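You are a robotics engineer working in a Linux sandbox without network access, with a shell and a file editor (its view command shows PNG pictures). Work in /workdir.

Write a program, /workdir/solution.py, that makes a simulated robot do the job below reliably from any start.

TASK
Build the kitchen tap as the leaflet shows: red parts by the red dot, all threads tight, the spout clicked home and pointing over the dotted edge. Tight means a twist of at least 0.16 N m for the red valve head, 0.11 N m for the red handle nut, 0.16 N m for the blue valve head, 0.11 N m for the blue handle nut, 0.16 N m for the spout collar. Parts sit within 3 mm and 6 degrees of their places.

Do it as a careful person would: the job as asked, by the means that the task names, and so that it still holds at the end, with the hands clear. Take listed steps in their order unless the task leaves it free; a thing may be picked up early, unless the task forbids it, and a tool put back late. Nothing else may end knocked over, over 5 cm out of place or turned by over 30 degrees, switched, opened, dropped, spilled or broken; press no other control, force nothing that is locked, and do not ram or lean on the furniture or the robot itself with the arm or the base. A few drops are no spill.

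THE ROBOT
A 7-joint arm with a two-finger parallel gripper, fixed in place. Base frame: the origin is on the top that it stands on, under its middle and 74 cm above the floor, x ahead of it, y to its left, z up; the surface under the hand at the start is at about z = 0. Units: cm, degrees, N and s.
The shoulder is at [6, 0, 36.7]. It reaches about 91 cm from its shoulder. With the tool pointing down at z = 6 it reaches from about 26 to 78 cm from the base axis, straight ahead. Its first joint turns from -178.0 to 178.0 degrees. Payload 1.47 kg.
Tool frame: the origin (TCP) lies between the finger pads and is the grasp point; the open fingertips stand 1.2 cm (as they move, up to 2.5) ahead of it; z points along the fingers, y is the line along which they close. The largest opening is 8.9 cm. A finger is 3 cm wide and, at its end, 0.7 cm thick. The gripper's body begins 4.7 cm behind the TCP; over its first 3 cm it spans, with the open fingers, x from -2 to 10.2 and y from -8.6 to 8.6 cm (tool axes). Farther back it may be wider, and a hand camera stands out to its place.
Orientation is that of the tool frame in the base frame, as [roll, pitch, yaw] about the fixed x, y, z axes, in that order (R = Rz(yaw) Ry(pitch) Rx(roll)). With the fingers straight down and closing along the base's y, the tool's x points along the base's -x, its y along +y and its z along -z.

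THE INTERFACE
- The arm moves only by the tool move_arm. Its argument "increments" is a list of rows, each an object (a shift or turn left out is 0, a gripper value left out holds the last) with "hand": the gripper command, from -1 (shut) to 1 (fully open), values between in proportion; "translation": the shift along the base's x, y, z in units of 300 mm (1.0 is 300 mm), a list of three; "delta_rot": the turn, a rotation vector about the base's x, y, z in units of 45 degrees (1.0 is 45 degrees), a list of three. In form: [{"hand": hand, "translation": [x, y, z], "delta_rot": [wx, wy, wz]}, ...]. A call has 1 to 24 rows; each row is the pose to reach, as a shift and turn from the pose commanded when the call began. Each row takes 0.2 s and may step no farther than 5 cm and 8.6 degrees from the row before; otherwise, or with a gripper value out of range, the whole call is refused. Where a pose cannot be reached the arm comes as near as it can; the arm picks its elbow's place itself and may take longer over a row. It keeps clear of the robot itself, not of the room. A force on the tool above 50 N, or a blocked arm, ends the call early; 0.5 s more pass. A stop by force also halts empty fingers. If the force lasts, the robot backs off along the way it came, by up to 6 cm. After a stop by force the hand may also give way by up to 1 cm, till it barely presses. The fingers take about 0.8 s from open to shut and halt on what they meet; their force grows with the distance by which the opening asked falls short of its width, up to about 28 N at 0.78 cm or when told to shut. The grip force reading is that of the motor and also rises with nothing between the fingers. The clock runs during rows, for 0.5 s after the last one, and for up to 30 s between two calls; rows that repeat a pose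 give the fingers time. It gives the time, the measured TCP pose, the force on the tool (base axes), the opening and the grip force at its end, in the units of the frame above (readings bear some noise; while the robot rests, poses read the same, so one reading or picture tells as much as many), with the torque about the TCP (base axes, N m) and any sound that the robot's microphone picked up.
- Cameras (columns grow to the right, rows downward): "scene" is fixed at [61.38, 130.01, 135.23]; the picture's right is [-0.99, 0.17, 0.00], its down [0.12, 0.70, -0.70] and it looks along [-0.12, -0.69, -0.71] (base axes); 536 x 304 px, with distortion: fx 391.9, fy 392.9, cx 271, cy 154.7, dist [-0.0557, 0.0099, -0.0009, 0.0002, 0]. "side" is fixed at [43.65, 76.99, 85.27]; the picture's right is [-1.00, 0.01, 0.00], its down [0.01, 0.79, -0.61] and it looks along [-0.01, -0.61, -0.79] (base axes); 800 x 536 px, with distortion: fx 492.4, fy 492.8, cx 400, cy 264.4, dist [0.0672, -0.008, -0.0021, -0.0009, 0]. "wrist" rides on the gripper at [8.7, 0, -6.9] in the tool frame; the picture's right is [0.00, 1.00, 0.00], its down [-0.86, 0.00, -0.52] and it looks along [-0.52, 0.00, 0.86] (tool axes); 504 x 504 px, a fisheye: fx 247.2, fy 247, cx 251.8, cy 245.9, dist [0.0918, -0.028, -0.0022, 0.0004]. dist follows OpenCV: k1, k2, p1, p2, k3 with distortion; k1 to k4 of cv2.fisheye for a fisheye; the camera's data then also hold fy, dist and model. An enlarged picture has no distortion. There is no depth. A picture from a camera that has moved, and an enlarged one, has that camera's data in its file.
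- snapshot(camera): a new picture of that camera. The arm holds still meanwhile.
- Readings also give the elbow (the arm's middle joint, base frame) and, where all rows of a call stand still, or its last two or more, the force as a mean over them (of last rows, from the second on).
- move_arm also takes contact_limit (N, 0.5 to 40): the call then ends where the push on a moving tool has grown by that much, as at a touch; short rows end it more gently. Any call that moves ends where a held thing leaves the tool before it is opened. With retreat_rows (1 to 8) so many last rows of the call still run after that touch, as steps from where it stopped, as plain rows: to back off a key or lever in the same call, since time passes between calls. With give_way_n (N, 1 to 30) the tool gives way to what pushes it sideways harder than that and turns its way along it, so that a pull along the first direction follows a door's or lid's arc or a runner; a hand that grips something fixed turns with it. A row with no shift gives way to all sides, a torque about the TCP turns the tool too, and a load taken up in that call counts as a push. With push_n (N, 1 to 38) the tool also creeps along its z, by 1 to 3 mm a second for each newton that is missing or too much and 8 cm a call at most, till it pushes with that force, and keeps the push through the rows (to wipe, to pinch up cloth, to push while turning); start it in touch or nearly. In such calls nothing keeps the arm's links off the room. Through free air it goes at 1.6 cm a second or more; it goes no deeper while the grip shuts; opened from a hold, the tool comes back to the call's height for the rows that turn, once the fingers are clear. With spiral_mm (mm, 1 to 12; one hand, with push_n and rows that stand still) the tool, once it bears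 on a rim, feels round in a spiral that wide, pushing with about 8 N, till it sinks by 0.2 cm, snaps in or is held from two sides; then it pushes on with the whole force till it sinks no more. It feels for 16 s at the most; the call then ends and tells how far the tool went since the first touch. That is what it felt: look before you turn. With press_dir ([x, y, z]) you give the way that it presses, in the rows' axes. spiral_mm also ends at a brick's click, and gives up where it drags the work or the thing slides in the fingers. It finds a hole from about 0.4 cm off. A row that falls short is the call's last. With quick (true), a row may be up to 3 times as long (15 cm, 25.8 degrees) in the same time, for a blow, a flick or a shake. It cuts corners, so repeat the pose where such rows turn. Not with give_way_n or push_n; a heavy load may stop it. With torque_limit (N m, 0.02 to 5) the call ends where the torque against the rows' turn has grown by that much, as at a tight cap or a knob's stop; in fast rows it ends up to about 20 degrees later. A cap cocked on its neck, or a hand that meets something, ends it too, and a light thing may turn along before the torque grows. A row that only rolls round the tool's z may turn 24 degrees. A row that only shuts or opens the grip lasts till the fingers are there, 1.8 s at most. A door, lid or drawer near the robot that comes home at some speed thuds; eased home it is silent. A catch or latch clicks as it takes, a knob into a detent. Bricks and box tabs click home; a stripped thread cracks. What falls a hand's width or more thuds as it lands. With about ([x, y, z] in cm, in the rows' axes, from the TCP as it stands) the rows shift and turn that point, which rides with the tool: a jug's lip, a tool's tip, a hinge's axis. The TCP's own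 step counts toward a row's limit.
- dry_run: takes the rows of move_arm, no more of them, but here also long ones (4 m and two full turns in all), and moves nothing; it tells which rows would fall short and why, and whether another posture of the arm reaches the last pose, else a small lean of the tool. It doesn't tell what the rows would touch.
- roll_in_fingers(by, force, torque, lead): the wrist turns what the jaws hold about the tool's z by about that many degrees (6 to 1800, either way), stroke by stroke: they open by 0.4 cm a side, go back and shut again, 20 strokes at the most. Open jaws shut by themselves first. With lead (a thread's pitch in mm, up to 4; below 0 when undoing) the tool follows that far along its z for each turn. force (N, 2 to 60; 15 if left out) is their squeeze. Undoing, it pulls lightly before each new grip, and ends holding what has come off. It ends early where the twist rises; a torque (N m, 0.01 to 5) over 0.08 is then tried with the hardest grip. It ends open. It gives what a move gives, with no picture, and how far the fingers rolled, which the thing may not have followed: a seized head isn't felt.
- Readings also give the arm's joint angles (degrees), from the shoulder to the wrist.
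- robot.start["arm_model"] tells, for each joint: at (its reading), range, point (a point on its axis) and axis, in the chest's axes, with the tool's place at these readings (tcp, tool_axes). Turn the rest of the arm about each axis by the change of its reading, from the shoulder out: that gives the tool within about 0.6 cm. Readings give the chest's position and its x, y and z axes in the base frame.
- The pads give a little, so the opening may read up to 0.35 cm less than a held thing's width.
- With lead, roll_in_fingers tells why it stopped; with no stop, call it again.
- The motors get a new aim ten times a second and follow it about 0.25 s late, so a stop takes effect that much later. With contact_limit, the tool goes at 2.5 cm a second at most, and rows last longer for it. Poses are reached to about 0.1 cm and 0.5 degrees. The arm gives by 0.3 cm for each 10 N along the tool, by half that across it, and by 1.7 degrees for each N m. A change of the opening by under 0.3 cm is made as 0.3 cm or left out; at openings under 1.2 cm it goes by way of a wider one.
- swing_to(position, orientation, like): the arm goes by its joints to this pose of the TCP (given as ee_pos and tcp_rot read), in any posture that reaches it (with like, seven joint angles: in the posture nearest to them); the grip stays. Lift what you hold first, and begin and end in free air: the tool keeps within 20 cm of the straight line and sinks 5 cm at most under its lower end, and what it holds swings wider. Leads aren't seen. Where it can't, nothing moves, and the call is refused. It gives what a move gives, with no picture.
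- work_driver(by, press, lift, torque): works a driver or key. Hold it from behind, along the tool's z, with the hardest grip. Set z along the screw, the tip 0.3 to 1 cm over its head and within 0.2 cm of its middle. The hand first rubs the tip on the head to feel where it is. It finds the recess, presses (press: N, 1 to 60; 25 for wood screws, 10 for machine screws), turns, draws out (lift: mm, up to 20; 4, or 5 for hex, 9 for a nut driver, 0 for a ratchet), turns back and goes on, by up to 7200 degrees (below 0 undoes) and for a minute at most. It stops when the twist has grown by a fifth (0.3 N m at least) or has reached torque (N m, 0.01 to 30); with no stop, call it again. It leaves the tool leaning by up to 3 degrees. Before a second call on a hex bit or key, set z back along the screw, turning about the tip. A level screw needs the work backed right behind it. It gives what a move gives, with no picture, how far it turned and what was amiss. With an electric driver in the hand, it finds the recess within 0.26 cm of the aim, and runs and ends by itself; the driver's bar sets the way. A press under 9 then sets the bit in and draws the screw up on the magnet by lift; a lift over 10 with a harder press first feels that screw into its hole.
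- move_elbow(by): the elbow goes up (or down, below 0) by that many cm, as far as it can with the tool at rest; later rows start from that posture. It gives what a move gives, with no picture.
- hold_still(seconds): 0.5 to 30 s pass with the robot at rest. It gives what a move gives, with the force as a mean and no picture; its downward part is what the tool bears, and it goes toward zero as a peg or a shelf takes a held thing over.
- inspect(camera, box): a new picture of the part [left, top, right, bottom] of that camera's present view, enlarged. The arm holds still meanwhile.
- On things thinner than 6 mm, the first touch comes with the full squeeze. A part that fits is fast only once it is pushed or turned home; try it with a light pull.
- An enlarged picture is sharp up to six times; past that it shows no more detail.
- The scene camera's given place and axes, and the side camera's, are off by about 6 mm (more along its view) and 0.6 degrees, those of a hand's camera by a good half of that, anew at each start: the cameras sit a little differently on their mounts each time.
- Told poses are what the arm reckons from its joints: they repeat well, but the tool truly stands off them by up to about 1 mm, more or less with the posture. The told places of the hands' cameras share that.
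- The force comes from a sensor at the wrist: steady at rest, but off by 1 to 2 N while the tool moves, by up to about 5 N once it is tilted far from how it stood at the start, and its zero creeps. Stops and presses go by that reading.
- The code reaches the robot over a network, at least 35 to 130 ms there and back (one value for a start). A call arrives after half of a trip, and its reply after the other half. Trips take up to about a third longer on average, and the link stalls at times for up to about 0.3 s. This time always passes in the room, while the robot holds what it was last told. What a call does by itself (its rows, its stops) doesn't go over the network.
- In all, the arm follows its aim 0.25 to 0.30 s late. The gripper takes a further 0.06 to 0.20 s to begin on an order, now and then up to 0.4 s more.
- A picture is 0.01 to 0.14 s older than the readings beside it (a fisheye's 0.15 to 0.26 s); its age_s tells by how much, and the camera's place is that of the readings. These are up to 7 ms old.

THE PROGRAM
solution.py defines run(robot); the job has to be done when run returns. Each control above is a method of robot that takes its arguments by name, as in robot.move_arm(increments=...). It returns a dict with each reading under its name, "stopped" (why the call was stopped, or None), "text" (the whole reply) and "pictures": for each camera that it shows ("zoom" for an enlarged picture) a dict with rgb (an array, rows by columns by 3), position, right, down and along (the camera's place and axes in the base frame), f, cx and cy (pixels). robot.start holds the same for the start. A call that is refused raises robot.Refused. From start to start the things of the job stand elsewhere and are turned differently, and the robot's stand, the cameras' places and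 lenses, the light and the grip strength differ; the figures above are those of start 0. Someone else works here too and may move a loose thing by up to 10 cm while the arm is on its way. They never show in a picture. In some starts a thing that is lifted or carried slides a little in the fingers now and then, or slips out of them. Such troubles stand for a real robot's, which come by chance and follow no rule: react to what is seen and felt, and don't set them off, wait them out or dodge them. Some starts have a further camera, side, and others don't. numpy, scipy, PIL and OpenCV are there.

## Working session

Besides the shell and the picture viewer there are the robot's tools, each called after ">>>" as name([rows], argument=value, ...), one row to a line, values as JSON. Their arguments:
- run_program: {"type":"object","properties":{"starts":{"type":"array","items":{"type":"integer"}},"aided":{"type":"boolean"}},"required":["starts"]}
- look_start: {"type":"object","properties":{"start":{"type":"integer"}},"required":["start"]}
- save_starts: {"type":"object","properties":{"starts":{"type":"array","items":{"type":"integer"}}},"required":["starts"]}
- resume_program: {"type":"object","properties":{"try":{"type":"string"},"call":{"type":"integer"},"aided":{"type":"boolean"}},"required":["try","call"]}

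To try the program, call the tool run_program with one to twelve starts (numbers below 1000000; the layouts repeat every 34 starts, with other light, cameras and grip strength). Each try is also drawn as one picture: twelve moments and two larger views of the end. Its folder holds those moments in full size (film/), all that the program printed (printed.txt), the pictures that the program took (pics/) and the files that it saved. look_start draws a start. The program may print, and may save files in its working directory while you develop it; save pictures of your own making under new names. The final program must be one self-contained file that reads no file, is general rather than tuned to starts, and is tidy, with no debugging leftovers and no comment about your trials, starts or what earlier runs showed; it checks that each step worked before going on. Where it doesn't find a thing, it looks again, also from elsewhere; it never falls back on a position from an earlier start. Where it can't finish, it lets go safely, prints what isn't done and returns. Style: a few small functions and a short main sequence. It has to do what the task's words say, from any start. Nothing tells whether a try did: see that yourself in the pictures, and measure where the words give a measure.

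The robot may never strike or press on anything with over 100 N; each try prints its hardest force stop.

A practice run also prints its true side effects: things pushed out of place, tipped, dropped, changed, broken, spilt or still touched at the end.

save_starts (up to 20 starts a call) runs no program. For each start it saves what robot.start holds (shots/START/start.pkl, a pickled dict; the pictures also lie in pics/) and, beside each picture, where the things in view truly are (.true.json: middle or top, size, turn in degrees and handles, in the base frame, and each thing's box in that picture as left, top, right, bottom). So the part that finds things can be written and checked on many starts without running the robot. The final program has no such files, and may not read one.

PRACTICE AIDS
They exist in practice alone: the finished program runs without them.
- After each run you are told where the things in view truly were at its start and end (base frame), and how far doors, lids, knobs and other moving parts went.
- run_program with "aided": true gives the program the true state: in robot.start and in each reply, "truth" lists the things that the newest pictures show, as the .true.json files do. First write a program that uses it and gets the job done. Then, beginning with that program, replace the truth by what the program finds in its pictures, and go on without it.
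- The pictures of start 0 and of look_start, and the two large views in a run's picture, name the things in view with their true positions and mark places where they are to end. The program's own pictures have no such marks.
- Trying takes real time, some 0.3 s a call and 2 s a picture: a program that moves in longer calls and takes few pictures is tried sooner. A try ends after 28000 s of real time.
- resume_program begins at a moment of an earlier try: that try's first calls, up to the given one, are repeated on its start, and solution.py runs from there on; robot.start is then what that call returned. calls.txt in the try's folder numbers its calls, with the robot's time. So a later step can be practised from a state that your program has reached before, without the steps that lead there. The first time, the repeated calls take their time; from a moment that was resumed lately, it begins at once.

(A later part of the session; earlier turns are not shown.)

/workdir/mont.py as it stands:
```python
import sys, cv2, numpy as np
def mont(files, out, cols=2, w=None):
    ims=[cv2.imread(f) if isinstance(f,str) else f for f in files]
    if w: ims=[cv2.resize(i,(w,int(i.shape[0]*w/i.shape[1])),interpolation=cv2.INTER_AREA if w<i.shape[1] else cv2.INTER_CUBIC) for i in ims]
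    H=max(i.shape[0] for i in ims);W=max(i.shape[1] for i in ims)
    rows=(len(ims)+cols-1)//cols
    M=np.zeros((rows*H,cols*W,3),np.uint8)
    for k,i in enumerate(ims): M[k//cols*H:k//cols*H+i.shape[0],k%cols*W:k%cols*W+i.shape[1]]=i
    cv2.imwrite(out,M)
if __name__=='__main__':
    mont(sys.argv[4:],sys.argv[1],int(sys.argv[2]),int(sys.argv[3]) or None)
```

View /tmp/m.png

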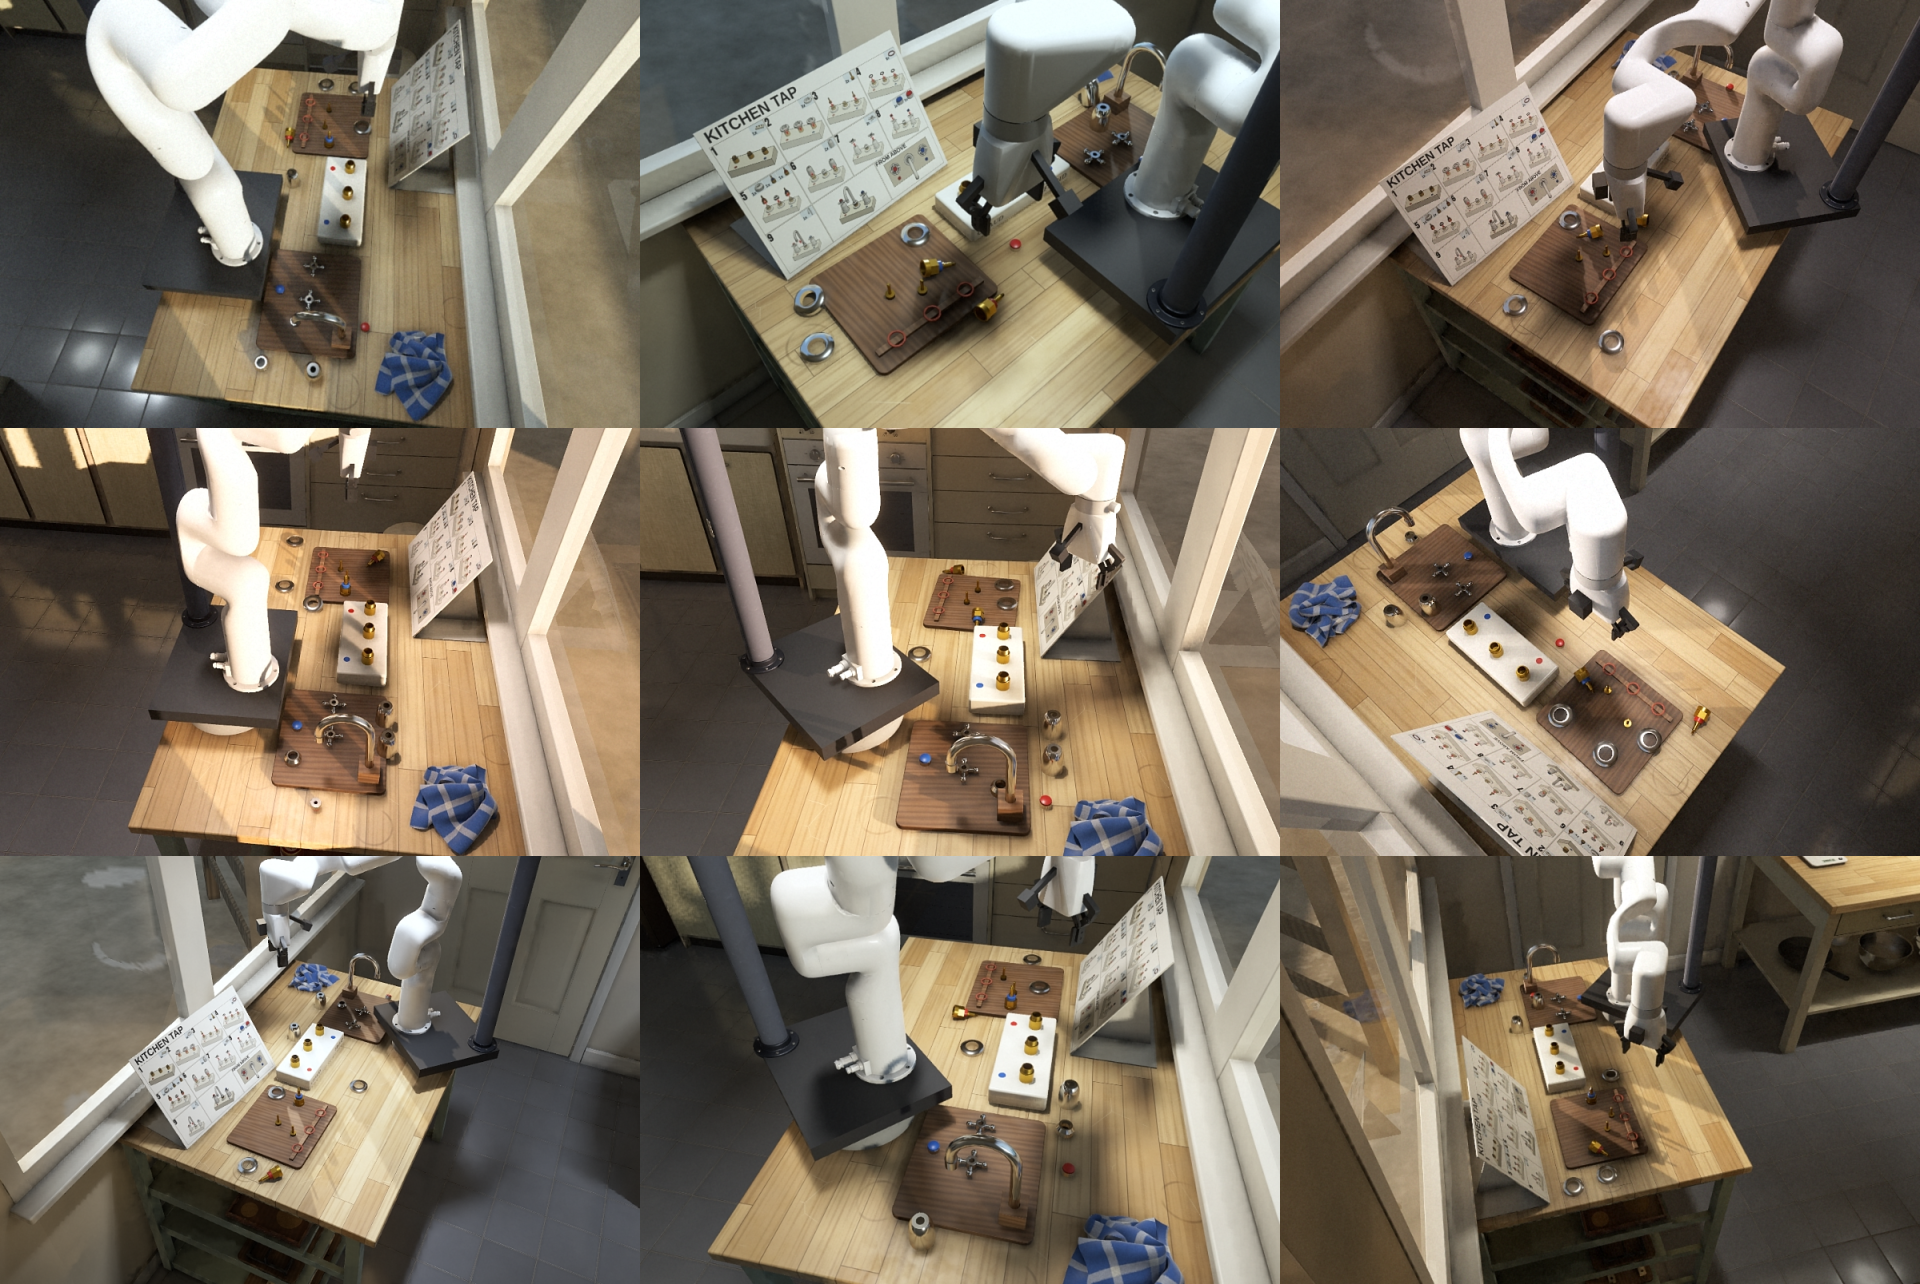

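```bash
cd /workdir && cat > truth.py <<'E'
import json,pickle,numpy as np
def truth(s):
    T={}
    for c in ('scene','wrist','side'):
        try: d=json.load(open(f'/workdir/shots/{s%34}/pics/000_{c}.true.json'))
        except Exception as e: continue
        for t in d['things']: T[(t['name'],tuple(t['centre']))]=t
    return list(T.values())
E
cat > /tmp/a.py <<'E'
import sys; sys.path.insert(0,'/workdir')
from truth import *
import cv2
img=np.full((900,1300,3),255,np.uint8)
col={'chrome rosette':(128,128,128),'fibre gasket':(0,100,255),'valve plunger':(0,200,200),'chrome shroud':(0,150,0),'cross handle':(0,0,0),'red valve head':(0,0,255),'blue valve head':(255,0,0),'red handle nut':(200,0,255),'blue handle nut':(255,200,0)}
def px(p): return (int(450-p[1]*10),int(560-p[0]*10))
for s in range(34):
    T=truth(s)
    g=np.array([t['centre'][:2] for t in T if t['name']=='fibre gasket']); o=g.mean(0)
    b=np.array([t['centre'][:2] for t in T if t['name']=='blue handle nut'])[0]
    d=np.linalg.svd(g-o)[2][0]
    if d@(o-b)<0:d=-d
    R=np.array([[d[1],-d[0]],d])
    ang=np.degrees(np.arctan2(R[0,1],R[0,0]))
    base=R@(np.array([6,0])-o)
    print(s,'table yaw %.0f'%ang,'base',base.round(1),'blue nut',(R@(b-o)).round(1),'handles',[(R@(np.array(t['centre'][:2])-o)).round(1).tolist() for t in T if t['name']=='cross handle'],'dist min/max %.1f %.1f'%(min(np.hypot(t['centre'][0]-6,t['centre'][1]) for t in T),max(np.hypot(t['centre'][0]-6,t['centre'][1]) for t in T)),'z',sorted(set(t['foot_top_z'][0] for t in T if t['tilt']<2)))
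    cv2.circle(img,px(base),6,(0,0,0),-1); cv2.line(img,px(base),px(R@(np.array([0,0])-o)),(0,0,0),1)
    for t in T:
        p=R@(np.array(t['centre'][:2])-o)
        cv2.circle(img,px(p),int(t['size'][0]*5),col[t['name']],1 if t['tilt']<3 else 2)
cv2.imwrite('/tmp/m.png',img)
E
python3 /tmp/a.py
```

```text
0 table yaw -45 base [-12.8 -45.5] blue nut [  0.2 -57.9] handles [[7.9, -50.9], [8.0, -59.9]] dist min/max 18.0 56.0 z [0.0, 1.2, 2.0]
1 table yaw -0 base [-11.  -49.7] blue nut [  0.3 -57.9] handles [[8.0, -50.9], [8.0, -59.9]] dist min/max 14.0 72.0 z [0.0, 1.2, 2.0]
2 table yaw -0 base [-11.  -44.7] blue nut [  0.3 -57.9] handles [[8.0, -50.9], [8.0, -59.9]] dist min/max 17.4 65.6 z [0.0, 1.2, 2.0]
3 table yaw -45 base [-12.8 -45.5] blue nut [ -0.1 -60.6] handles [[7.8, -53.7], [7.6, -62.6]] dist min/max 19.8 68.8 z [0.0, 1.2, 2.0]
4 table yaw -0 base [-11.  -49.7] blue nut [  0.3 -57.9] handles [[8.0, -50.9], [8.0, -59.9]] dist min/max 14.0 65.8 z [0.0, 1.2, 2.0]
5 table yaw -50 base [ -8.1 -41.8] blue nut [  6.4 -58. ] handles [[13.5, -50.4], [14.2, -59.4]] dist min/max 18.4 57.2 z [0.0, 1.2, 2.0]
6 table yaw -0 base [-11.  -49.7] blue nut [  0.3 -57.9] handles [[8.0, -50.9], [8.0, -59.9]] dist min/max 14.0 66.2 z [0.0, 1.2, 2.0]
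7 table yaw -45 base [-12.7 -50.5] blue nut [  0.4 -57.9] handles [[8.1, -50.9], [8.0, -59.9]] dist min/max 15.0 71.9 z [0.0, 1.2, 2.0]
8 table yaw -45 base [-12.8 -45.5] blue nut [  0.2 -57.9] handles [[7.9, -50.9], [8.0, -59.9]] dist min/max 18.0 66.6 z [0.0, 1.2, 2.0]
9 table yaw -45 base [-12.8 -45.5] blue nut [  0.2 -57.9] handles [[7.9, -50.9], [8.0, -59.9]] dist min/max 18.0 71.9 z [0.0, 1.2, 2.0]
10 table yaw -0 base [-11.  -59.7] blue nut [  0.2 -60.8] handles [[8.1, -54.0], [7.9, -63.0]] dist min/max 11.3 70.1 z [0.0, 1.2, 2.0]
11 table yaw -0 base [-11.    0.3] blue nut [  0.3 -57.9] handles [[8.0, -50.9], [8.0, -59.9]] dist min/max 11.0 77.9 z [0.0, 1.2, 2.0]
12 table yaw -0 base [-11.  -59.7] blue nut [  0.3 -57.9] handles [[8.0, -50.9], [8.0, -59.9]] dist min/max 11.4 79.8 z [0.0, 1.2, 2.0]
13 table yaw -44 base [-13.9 -64.9] blue nut [ -0.6 -57.7] handles [[7.2, -50.9], [7.0, -59.8]] dist min/max 15.1 82.0 z [0.0, 1.2, 2.0]
14 table yaw -45 base [-12.7 -40.4] blue nut [  0.4 -57.9] handles [[8.1, -50.9], [8.0, -59.9]] dist min/max 21.0 65.6 z [0.0, 1.2, 2.0]
15 table yaw -0 base [-11.  -49.7] blue nut [  0.3 -57.9] handles [[8.0, -50.9], [8.0, -59.9]] dist min/max 14.0 71.7 z [0.0, 1.2, 2.0]
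16 table yaw -0 base [-11.    0.3] blue nut [  0.3 -57.9] handles [[8.0, -50.9], [8.0, -59.9]] dist min/max 11.0 70.4 z [0.0, 1.2, 2.0]
17 table yaw -0 base [-11.  -44.7] blue nut [  0.3 -57.9] handles [[8.0, -50.9], [8.0, -59.9]] dist min/max 17.4 62.7 z [0.0, 1.2, 2.0]
18 table yaw -0 base [-11.  -59.7] blue nut [  0.3 -57.9] handles [[8.0, -50.9], [8.0, -59.9]] dist min/max 11.4 79.6 z [0.0, 1.2, 2.0]
19 table yaw -0 base [-11.  -59.7] blue nut [  0.7 -58.9] handles [[8.3, -51.9], [8.4, -60.9]] dist min/max 11.7 78.8 z [0.0, 1.2, 2.0]
20 table yaw -0 base [-11.    0.3] blue nut [  0.3 -57.9] handles [[8.0, -50.9], [8.0, -59.9]] dist min/max 11.0 69.1 z [0.0, 1.2, 2.0]
21 table yaw -0 base [-11.  -39.7] blue nut [  0.3 -57.9] handles [[8.0, -50.9], [8.0, -59.9]] dist min/max 16.9 61.0 z [0.0, 1.2, 2.0]
22 table yaw -0 base [-11.  -59.7] blue nut [  0.3 -57.9] handles [[8.0, -50.9], [8.0, -59.9]] dist min/max 11.4 76.9 z [0.0, 1.2, 2.0]
23 table yaw -87 base [-18.9 -51.8] blue nut [ -1.9 -57. ] handles [[6.3, -50.5], [5.7, -59.4]] dist min/max 17.8 76.2 z [0.0, 1.2, 2.0]
24 table yaw -45 base [-12.8 -45.5] blue nut [  0.2 -57.9] handles [[7.9, -50.9], [8.0, -59.9]] dist min/max 18.0 65.4 z [0.0, 1.2, 2.0]
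25 table yaw -45 base [-12.7 -50.5] blue nut [  0.4 -57.9] handles [[8.1, -50.9], [8.0, -59.9]] dist min/max 15.0 70.7 z [0.0, 1.2, 2.0]
26 table yaw -0 base [-11.  -59.7] blue nut [  0.3 -57.9] handles [[8.0, -50.9], [8.0, -59.9]] dist min/max 11.4 76.6 z [0.0, 1.2, 2.0]
27 table yaw -45 base [-12.7 -65.5] blue nut [  0.4 -57.9] handles [[8.1, -50.9], [8.0, -59.9]] dist min/max 15.1 74.1 z [0.0, 1.2, 2.0]
28 table yaw -45 base [-12.7 -50.5] blue nut [  0.8 -59. ] handles [[8.3, -51.8], [8.6, -60.7]] dist min/max 16.0 73.8 z [0.0, 1.2, 2.0]
29 table yaw -45 base [-12.8 -45.5] blue nut [  0.2 -57.9] handles [[7.9, -50.9], [8.0, -59.9]] dist min/max 18.0 68.9 z [0.0, 1.2, 2.0]
30 table yaw -0 base [-11.  -59.7] blue nut [  0.3 -57.9] handles [[8.0, -50.9], [8.0, -59.9]] dist min/max 11.4 77.1 z [0.0, 1.2, 2.0]
31 table yaw -90 base [-17.  -53.7] blue nut [  1.  -58.1] handles [[8.9, -51.3], [8.7, -60.3]] dist min/max 18.5 73.1 z [0.0, 1.2, 2.0]
32 table yaw -45 base [-12.7 -40.4] blue nut [  0.4 -57.9] handles [[8.1, -50.9], [8.0, -59.9]] dist min/max 21.8 63.6 z [0.0, 1.2, 2.0]
33 table yaw -0 base [-11.  -44.7] blue nut [  0.3 -57.9] handles [[8.0, -50.9], [8.0, -59.9]] dist min/max 17.4 62.3 z [0.0, 1.2, 2.0]
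```

View /tmp/m.png

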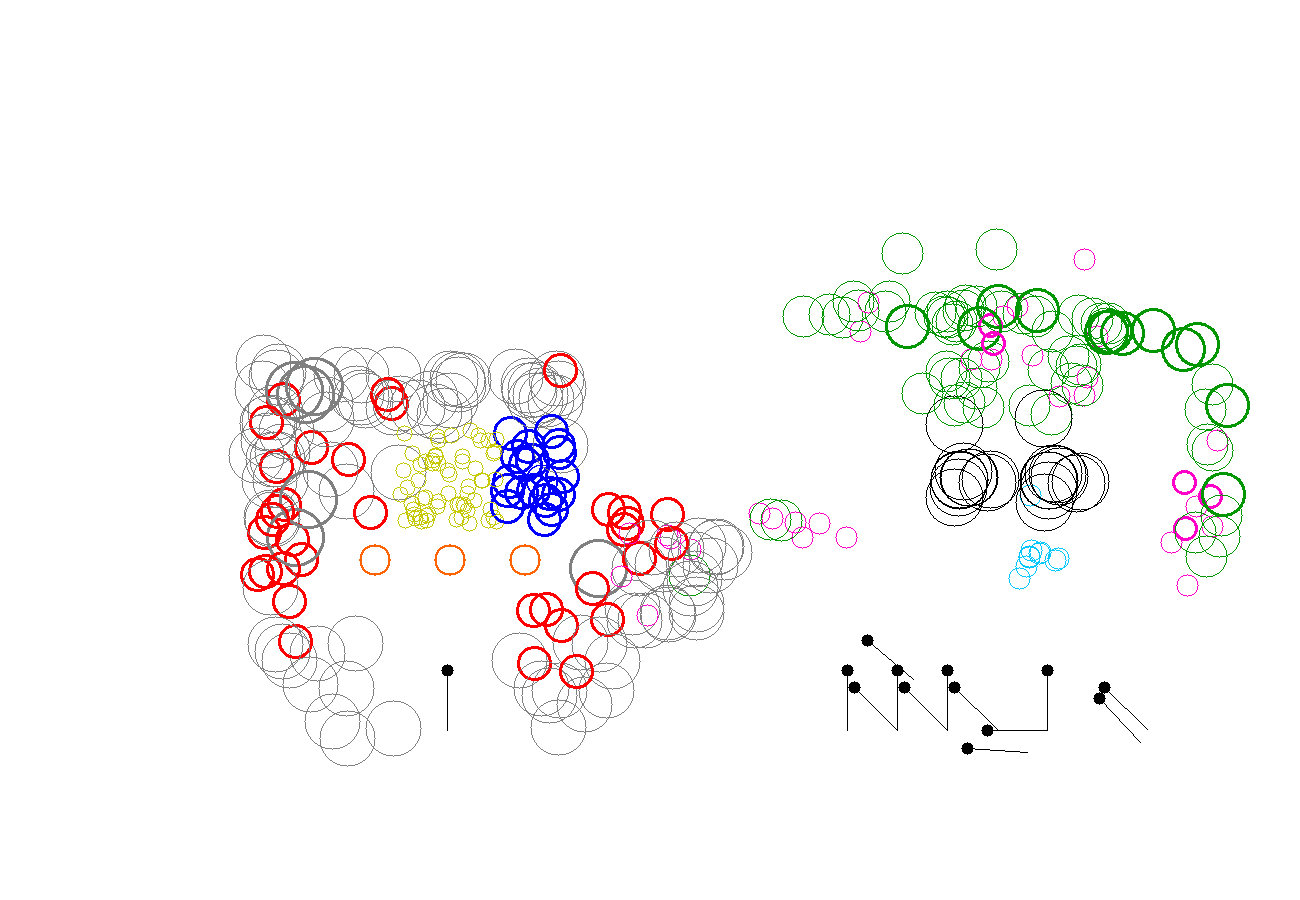

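```bash
cd /workdir && python3 mont.py /tmp/m.png 3 640 shots/{10,11,12,13,16,18,23,27,31}/pics/000_side.png
```

```text
(no output)
```

View /tmp/m.png

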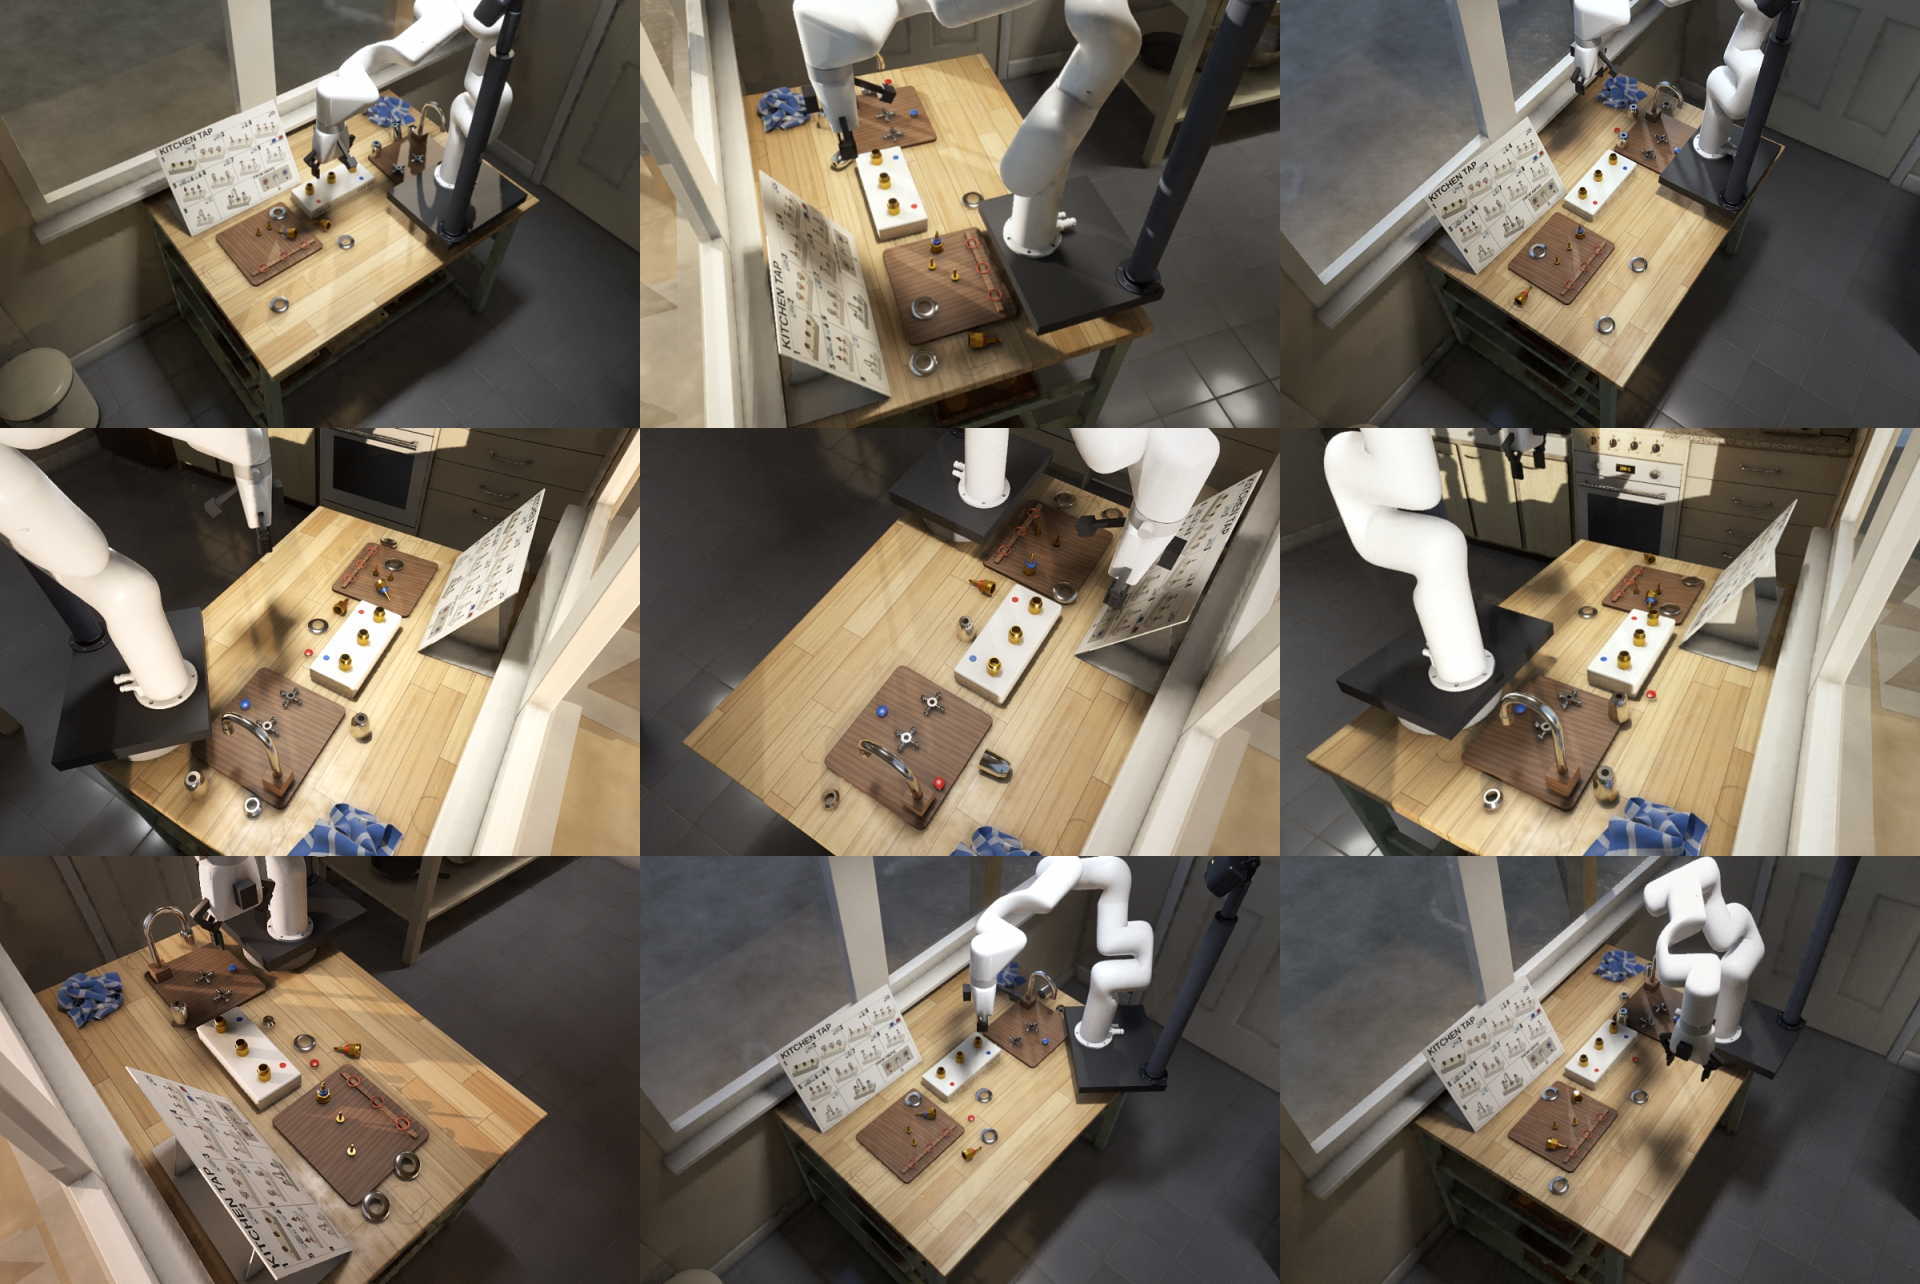

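```bash
cd /workdir
cat > lib0.py <<'E'
import numpy as np, time
from scipy.spatial.transform import Rotation as Rot
def down(yaw, tilt=0):
    "tool down; yaw = heading of the camera's view; tilt>0 leans the fingers forward"
    return (Rot.from_euler('z',yaw,degrees=True)*Rot.from_euler('y',-tilt,degrees=True)*Rot.from_euler('xyz',[180,0,180],degrees=True)).as_matrix()
class Arm:
    def __init__(s,robot):
        s.r=robot; s.hand=1.0; s.take(robot.start)
    def take(s,d):
        s.d=d
        if 'ee_pos' in d:
            s.p=np.array(d['ee_pos']); s.R=Rot.from_euler('xyz',d['tcp_rot'],degrees=True).as_matrix(); s.q=np.array(d['joint angles'])
        return d
    def rows(s,p,R,step=4.5,turn=8):
        dp=np.array(p)-s.p; w=Rot.from_matrix(R@s.R.T).as_rotvec(degrees=True)
        n=int(max(1,np.ceil(np.linalg.norm(dp)/step),np.ceil(np.linalg.norm(w)/turn)))
        return [dict(hand=s.hand,translation=(dp*k/n/30).tolist(),delta_rot=(w*k/n/45).tolist()) for k in range(1,n+1)]
    def go(s,p,R=None,step=4.5,**kw):
        R=s.R if R is None else R
        while True:
            rows=s.rows(p,R,step)
            s.take(s.r.move_arm(increments=rows[:24],**kw))
            if len(rows)<=24 or s.d['stopped']: return s.d
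    def grip(s,w):
        s.hand=float(np.clip(w/8.9*2-1,-1,1))
        return s.take(s.r.move_arm(increments=[dict(hand=s.hand)]))
    def swing(s,p,R,like=None):
        kw={} if like is None else dict(like=list(map(float,like)))
        return s.take(s.r.swing_to(position=list(map(float,p)),orientation=Rot.from_matrix(R).as_euler('xyz',degrees=True).tolist(),**kw))
E
cat > solution.py <<'E'
import sys,os,time
sys.path.insert(0,'/workdir')
from lib0 import *
def run(robot):
    print(os.getcwd())
    a=Arm(robot)
    t=time.time()
    for x in (14,17,20,23,26,29,70,75,78,80,82,84):
      for tilt in (0,-20,-40) if x<40 else (0,20):
        R=down(180 if x<40 else 0,-tilt if x<40 else tilt)
        rows=a.rows([x,0,2],R,step=30,turn=60)
        d=robot.dry_run(increments=rows)
        print(x,tilt,len(rows),d['text'][:400] , list(d) if x==14 else '')
    print('dry',time.time()-t); t=time.time()
    d=a.go([30,-8,20],down(0)); print(d['text'],list(d),list(d['pictures']),time.time()-t); t=time.time()
    d=robot.snapshot(camera='wrist'); print(d['text'],list(d),time.time()-t); t=time.time()
    d=robot.inspect(camera='wrist',box=[126,126,378,378]); print(d['text'],time.time()-t); t=time.time()
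    d=robot.inspect(camera='wrist',box=[210,210,294,294]); print(d['text'],time.time()-t); t=time.time()
    d=robot.inspect(camera='wrist',box=[230,230,274,274]); print(d['text'],time.time()-t); t=time.time()
    d=a.grip(2); print(d['text'],time.time()-t); t=time.time()
    d=robot.inspect(camera='wrist',box=[126,226,378,478]); print(d['text'],time.time()-t); t=time.time()
    d=robot.inspect(camera='side',box=[350,50,550,220]); print(d['text'],time.time()-t); t=time.time()
E
```

```text
(no output)
```

>>> run_program(starts=[0])

```text
start 0: the program ran to its end; ended at 6 s after 38 calls; force stops 0; side effects: none; picture: runs/004_start0/film.png
truly, at the start (base frame, cm): chrome rosette middle [41.8, 43.0, 0.6], turned 83.0 degrees; fibre gasket middle [52.5, 28.4, 2.2], turned -135.0 degrees; chrome rosette middle [26.9, 21.2, 0.6], turned 96.0 degrees; fibre gasket middle [47.2, 23.1, 2.2], turned -135.0 degrees; chrome rosette middle [50.9, 4.5, 1.8], turned 82.0 degrees; fibre gasket middle [41.9, 17.8, 2.2], turned -135.0 degrees; valve plunger middle [53.5, 12.5, 3.1], turned -144.0 degrees; chrome shroud middle [34.0, -25.3, 2.8], turned -157.0 degrees; cross handle middle [16.8, -18.5, 2.0], turned -135.0 degrees; valve plunger middle [51.9, 20.2, 3.1], turned -166.0 degrees; chrome shroud middle [10.2, -43.6, 3.3], turned 42.0 degrees; cross handle middle [10.5, -24.9, 2.0], turned -135.0 degrees; red valve head middle [35.0, 4.5, 1.3], turned -82.0 degrees; red handle nut middle [28.6, -2.1, 0.8], turned -2.0 degrees; blue valve head middle [43.6, 12.4, 2.3], turned 52.0 degrees; blue handle nut middle [6.4, -18.0, 2.0], turned -135.0 degrees
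truly, at the end (base frame, cm): chrome rosette middle [41.8, 43.0, 0.6], turned 83.0 degrees; fibre gasket middle [52.5, 28.4, 2.2], turned -135.0 degrees; chrome rosette middle [26.9, 21.2, 0.6], turned 96.0 degrees; fibre gasket middle [47.2, 23.1, 2.2], turned -135.0 degrees; chrome rosette middle [50.9, 4.5, 1.8], turned 82.0 degrees; fibre gasket middle [41.9, 17.8, 2.2], turned -135.0 degrees; valve plunger middle [53.5, 12.5, 3.1], turned -144.0 degrees; chrome shroud middle [34.0, -25.3, 2.8], turned -157.0 degrees; cross handle middle [16.8, -18.5, 2.0], turned -135.0 degrees; valve plunger middle [51.9, 20.2, 3.1], turned -166.0 degrees; chrome shroud middle [10.2, -43.6, 3.3], turned 42.0 degrees; cross handle middle [10.5, -24.9, 2.0], turned -135.0 degrees; red valve head middle [35.0, 4.5, 1.3], turned -82.0 degrees; red handle nut middle [28.6, -2.1, 0.8], turned -2.0 degrees; blue valve head middle [43.6, 12.4, 2.3], turned 52.0 degrees; blue handle nut middle [6.4, -18.0, 2.0], turned -135.0 degrees
each 
29 -20 3 every row is in reach 
29 -40 3 every row is in reach 
70 0 2 every row is in reach 
70 20 2 every row is in reach 
75 0 3 every row is in reach 
75 20 3 every row is in reach 
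78 0 3 every row is in reach 
78 20 3 every row is in reach 
80 0 3 would fall short: row 3 (row 3: joint 7 at its end (1 is at the shoulder); short by 2.7 cm and 0.0 degrees; no clear posture reaches the last pose from here; it does with the tool turned by [0.0, -30.0, 0.0] degrees about the base axes) 
80 20 3 every row is in reach 
82 0 3 would fall short: row 3 (row 3: joint 7 at its end (1 is at the shoulder); short by 5.0 cm and 0.0 degrees; no clear posture reaches the last pose from here; it does with the tool turned by [0.0, -30.0, 0.0] degrees about the base axes) 
82 20 3 every row is in reach 
84 0 3 would fall short: row 3 (row 3: joint 7 at its end (1 is at the shoulder); short by 7.2 cm and 0.0 degrees; no clear posture reaches the last pose from here) 
84 20 3 every row is in reach 
dry 14.806244611740112
clock: 4.2
ee_pos: [29.93, -7.98, 20.0]
tcp_rot: [-179.7, -0.2, -179.8]
force: [-0.3, -0.5, 0.2]
torque: [0.07, -0.05, 0.0]
opening: 8.87
grasp_force: 0.0
joint angles: [-39.2, -35.5, 24.9, 168.8, 19.5, 45.8, 147.4]
elbow: [-2.8, 10.01, 63.28]
joints allow a turn about the tool's z of: [60.0, -360.0]
chest position: [0.0, -0.0, 36.69]
chest axes: [[1.0, 0.0, 0.0], [0.0, 1.0, 0.0], [0.0, 0.0, 1.0]] ['stopped', 'text', 'clock', 'ee_pos', 'tcp_rot', 'force', 'torque', 'opening', 'grasp_force', 'joint angles', 'elbow', "joints allow a turn about the tool's z of", 'chest position', 'chest axes', 'pictures'] [] 2.0176353454589844
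taken ['stopped', 'text', 'taken', 'pictures'] 1.576050043106079
1.72 times; it has an f, cx and cy of its own 1.1435654163360596
5.90 times; it has an f, cx and cy of its own 0.792001485824585
7.61 times; it has an f, cx and cy of its own 0.6783943176269531
clock: 6.2
ee_pos: [29.93, -8.01, 20.02]
tcp_rot: [-179.9, 0.0, -179.8]
force: [-0.4, -0.1, -0.2]
mean force: [-0.36, -0.21, -0.14]
torque: [0.01, -0.07, 0.0]
opening: 1.97
grasp_force: 0.0
joint angles: [-39.2, -35.5, 24.6, 168.9, 19.6, 45.8, 147.1]
elbow: [-2.8, 10.01, 63.28]
joints allow a turn about the tool's z of: [60.0, -360.0]
chest position: [0.0, -0.0, 36.69]
chest axes: [[1.0, 0.0, 0.0], [0.0, 1.0, 0.0], [0.0, 0.0, 1.0]] 1.0484774112701416
1.35 times; it has an f, cx and cy of its own 1.017552137374878
3.22 times; it has an f, cx and cy of its own 0.8536281585693359
```

```bash
cd /workdir && head -20 runs/004_start0/printed.txt | cut -c1-330; ls runs/004_start0/pics; cat runs/004_start0/pics/00[1-5]*.json; python3 mont.py /tmp/m.png 3 0 $(ls runs/004_start0/pics/00[1-9]*.png)
```

```text
/workdir/runs/004_start0
14 0 3 would fall short: row 2, 3 (row 2: joint 4 at its end (1 is at the shoulder); short by 3.4 cm and 14.0 degrees; no clear posture reaches the last pose from here) ['stopped', 'text', 'would fall short', 'pictures']
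14 -20 3 would fall short: row 3 (row 3: the arm would meet the robot's body; short by 11.9 cm and 50.0 degrees; no clear posture reaches the last pose from here; it does with the tool turned by [-20.0, 21.0, 7.0] degrees about the base axes) ['stopped', 'text', 'would fall short', 'pictures']
14 -40 3 would fall short: row 3 (row 3: the arm would meet the robot's body; short by 11.4 cm and 48.0 degrees; another posture of the arm reaches the last pose) ['stopped', 'text', 'would fall short', 'pictures']
17 0 3 would fall short: row 2, 3 (row 2: joint 4 at its end (1 is at the shoulder); short by 1.3 cm and 5.0 degrees; no clear posture reaches the last pose from here; it does with the tool turned by [-21.0, 21.0, 0.0] degrees about the base axes) 
17 -20 3 every row is in reach 
17 -40 3 every row is in reach 
20 0 3 would fall short: row 3 (row 3: the arm would meet the robot's body; short by 12.5 cm and 53.0 degrees; another posture of the arm reaches the last pose) 
20 -20 3 every row is in reach 
20 -40 3 every row is in reach 
23 0 3 every row is in reach 
23 -20 3 every row is in reach 
23 -40 3 every row is in reach 
26 0 3 every row is in reach 
26 -20 3 every row is in reach 
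26 -40 3 every row is in reach 
29 0 3 every row is in reach 
29 -20 3 every row is in reach 
29 -40 3 every row is in reach 
70 0 2 every row is in reach 
000_scene.json
000_scene.png
000_side.json
000_side.png
000_wrist.json
000_wrist.png
032_wrist.json
032_wrist.png
033_zoom.json
033_zoom.png
034_zoom.json
034_zoom.png
035_zoom.json
035_zoom.png
038_zoom.json
038_zoom.png
039_zoom.json
039_zoom.pngcat: 'runs/004_start0/pics/00[1-5]*.json': No such file or directory
ls: cannot access 'runs/004_start0/pics/00[1-9]*.png': No such file or directory
Traceback (most recent call last):
  File "/workdir/mont.py", line 11, in <module>
    mont(sys.argv[4:],sys.argv[1],int(sys.argv[2]),int(sys.argv[3]) or None)
    ~~~~^^^^^^^^^^^^^^^^^^^^^^^^^^^^^^^^^^^^^^^^^^^^^^^^^^^^^^^^^^^^^^^^^^^^
  File "/workdir/mont.py", line 5, in mont
    H=max(i.shape[0] for i in ims);W=max(i.shape[1] for i in ims)
ValueError: max() iterable argument is empty
```

View /tmp/m.png

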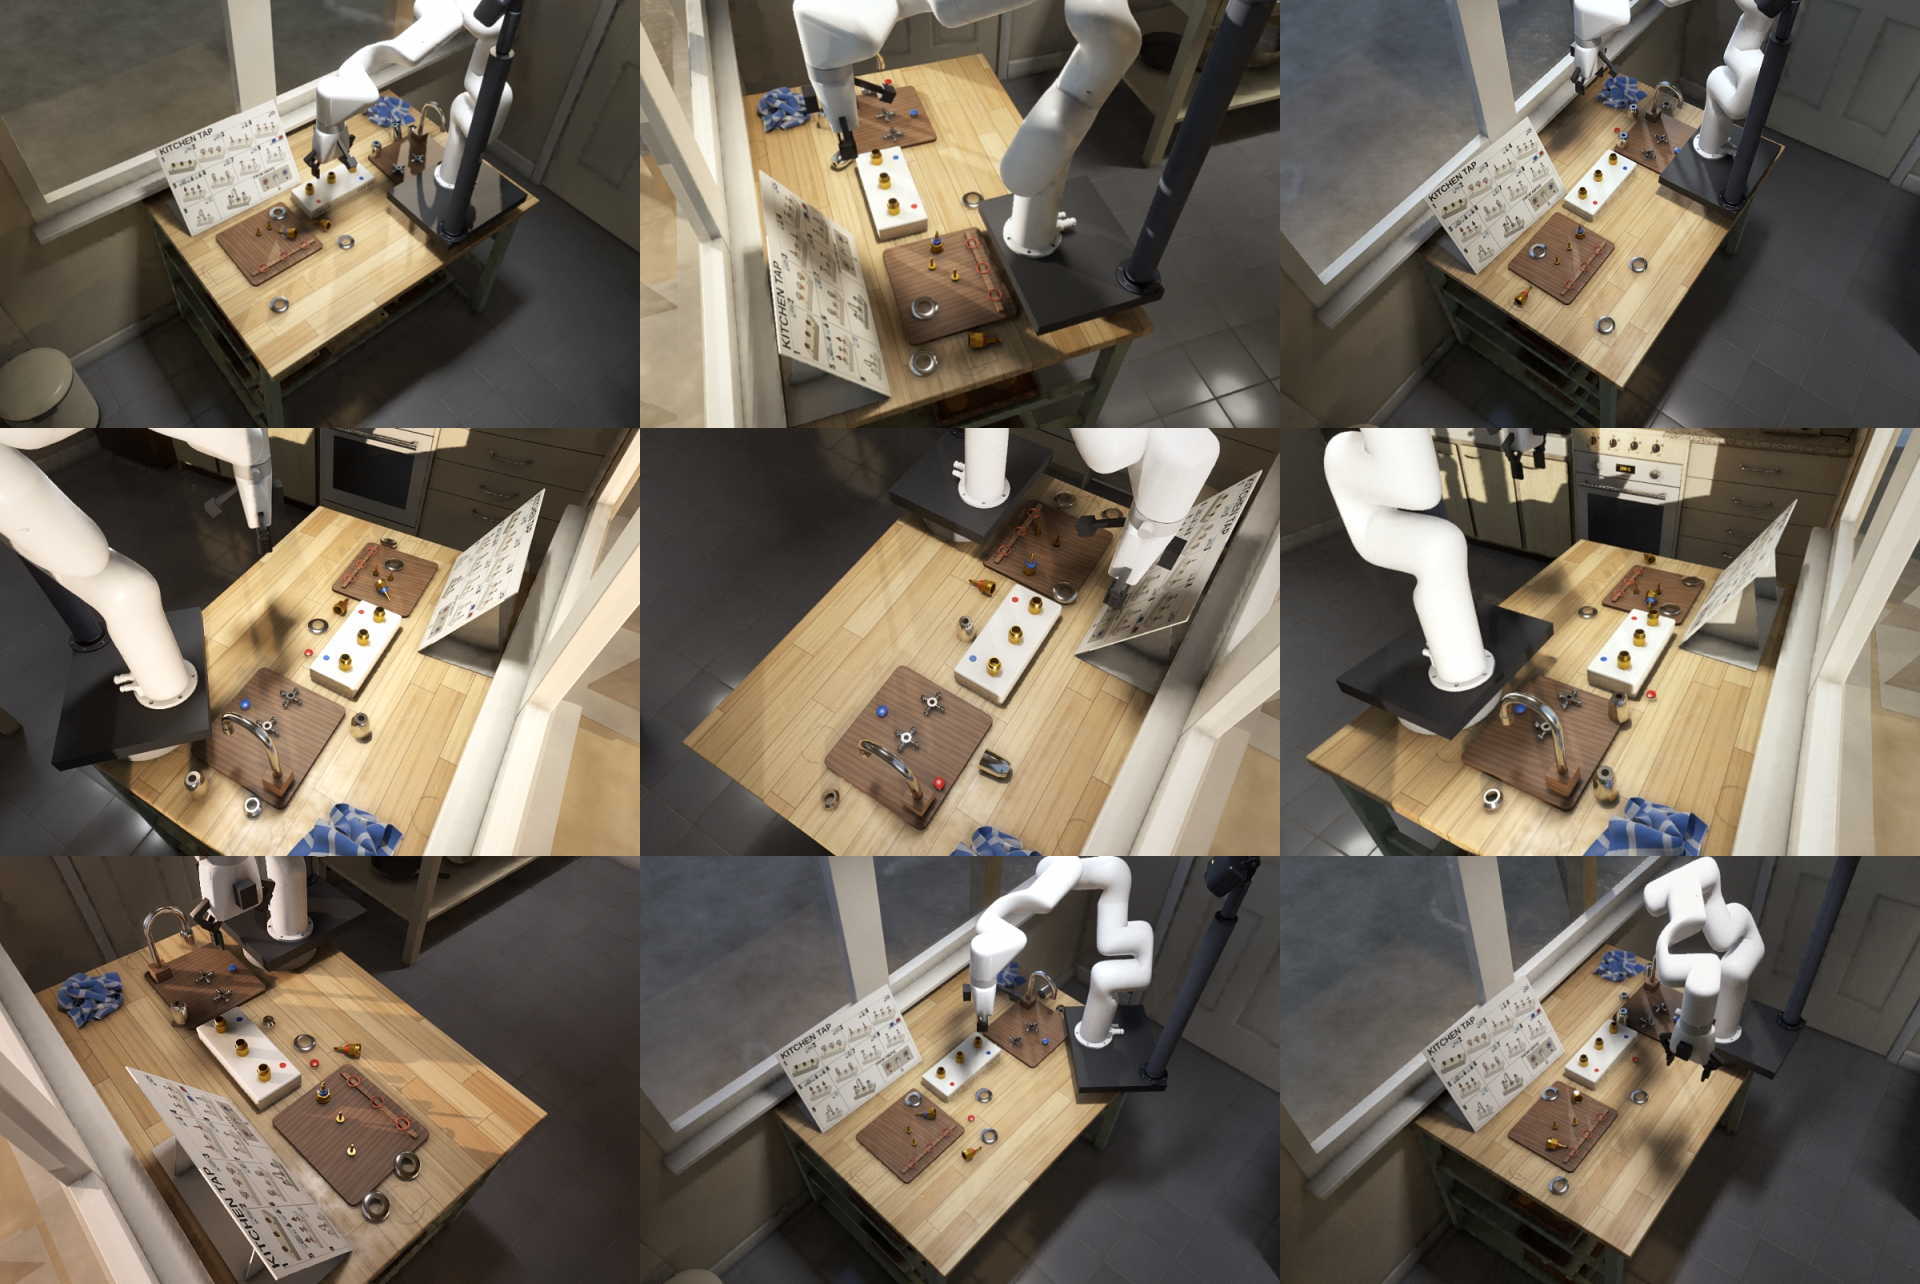

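```bash
cd /workdir && for f in runs/004_start0/pics/03[2-8]*.json; do cat $f; echo; done; python3 mont.py /tmp/m.png 3 504 $(ls runs/004_start0/pics/03*.png)
```

```text
{"position": [21.29, -7.94, 26.95], "right": [-0.0025, 1.0, -0.0034], "down": [0.8578, 0.0039, 0.514], "along": [0.514, -0.0016, -0.8578], "f": 247.2, "cx": 251.8, "cy": 245.9, "fy": 247.0, "dist": [0.0918, -0.028, -0.0022, 0.0004], "model": "fisheye", "age_s": 0.2}
{"position": [21.28, -7.95, 26.95], "right": [-0.0027, 1.0, -0.0025], "down": [0.8575, 0.0035, 0.5146], "along": [0.5146, -0.0008, -0.8575], "f": 424.1, "cx": 251.4, "cy": 237.7, "age_s": 0.19}
{"position": [21.28, -7.96, 26.95], "right": [-0.0026, 1.0, -0.002], "down": [0.8572, 0.0033, 0.515], "along": [0.515, -0.0004, -0.8572], "f": 1458.7, "cx": 250.3, "cy": 214.5, "age_s": 0.213}
{"position": [21.28, -7.97, 26.95], "right": [-0.0024, 1.0, -0.0017], "down": [0.857, 0.003, 0.5153], "along": [0.5153, -0.0002, -0.857], "f": 1880.1, "cx": 250.4, "cy": 205.1, "age_s": 0.213}
{"position": [21.27, -7.98, 26.94], "right": [-0.0027, 1.0, -0.0014], "down": [0.8565, 0.003, 0.5161], "along": [0.5161, 0.0002, -0.8566], "f": 334.8, "cx": 251.3, "cy": 33.9, "age_s": 0.209}
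```

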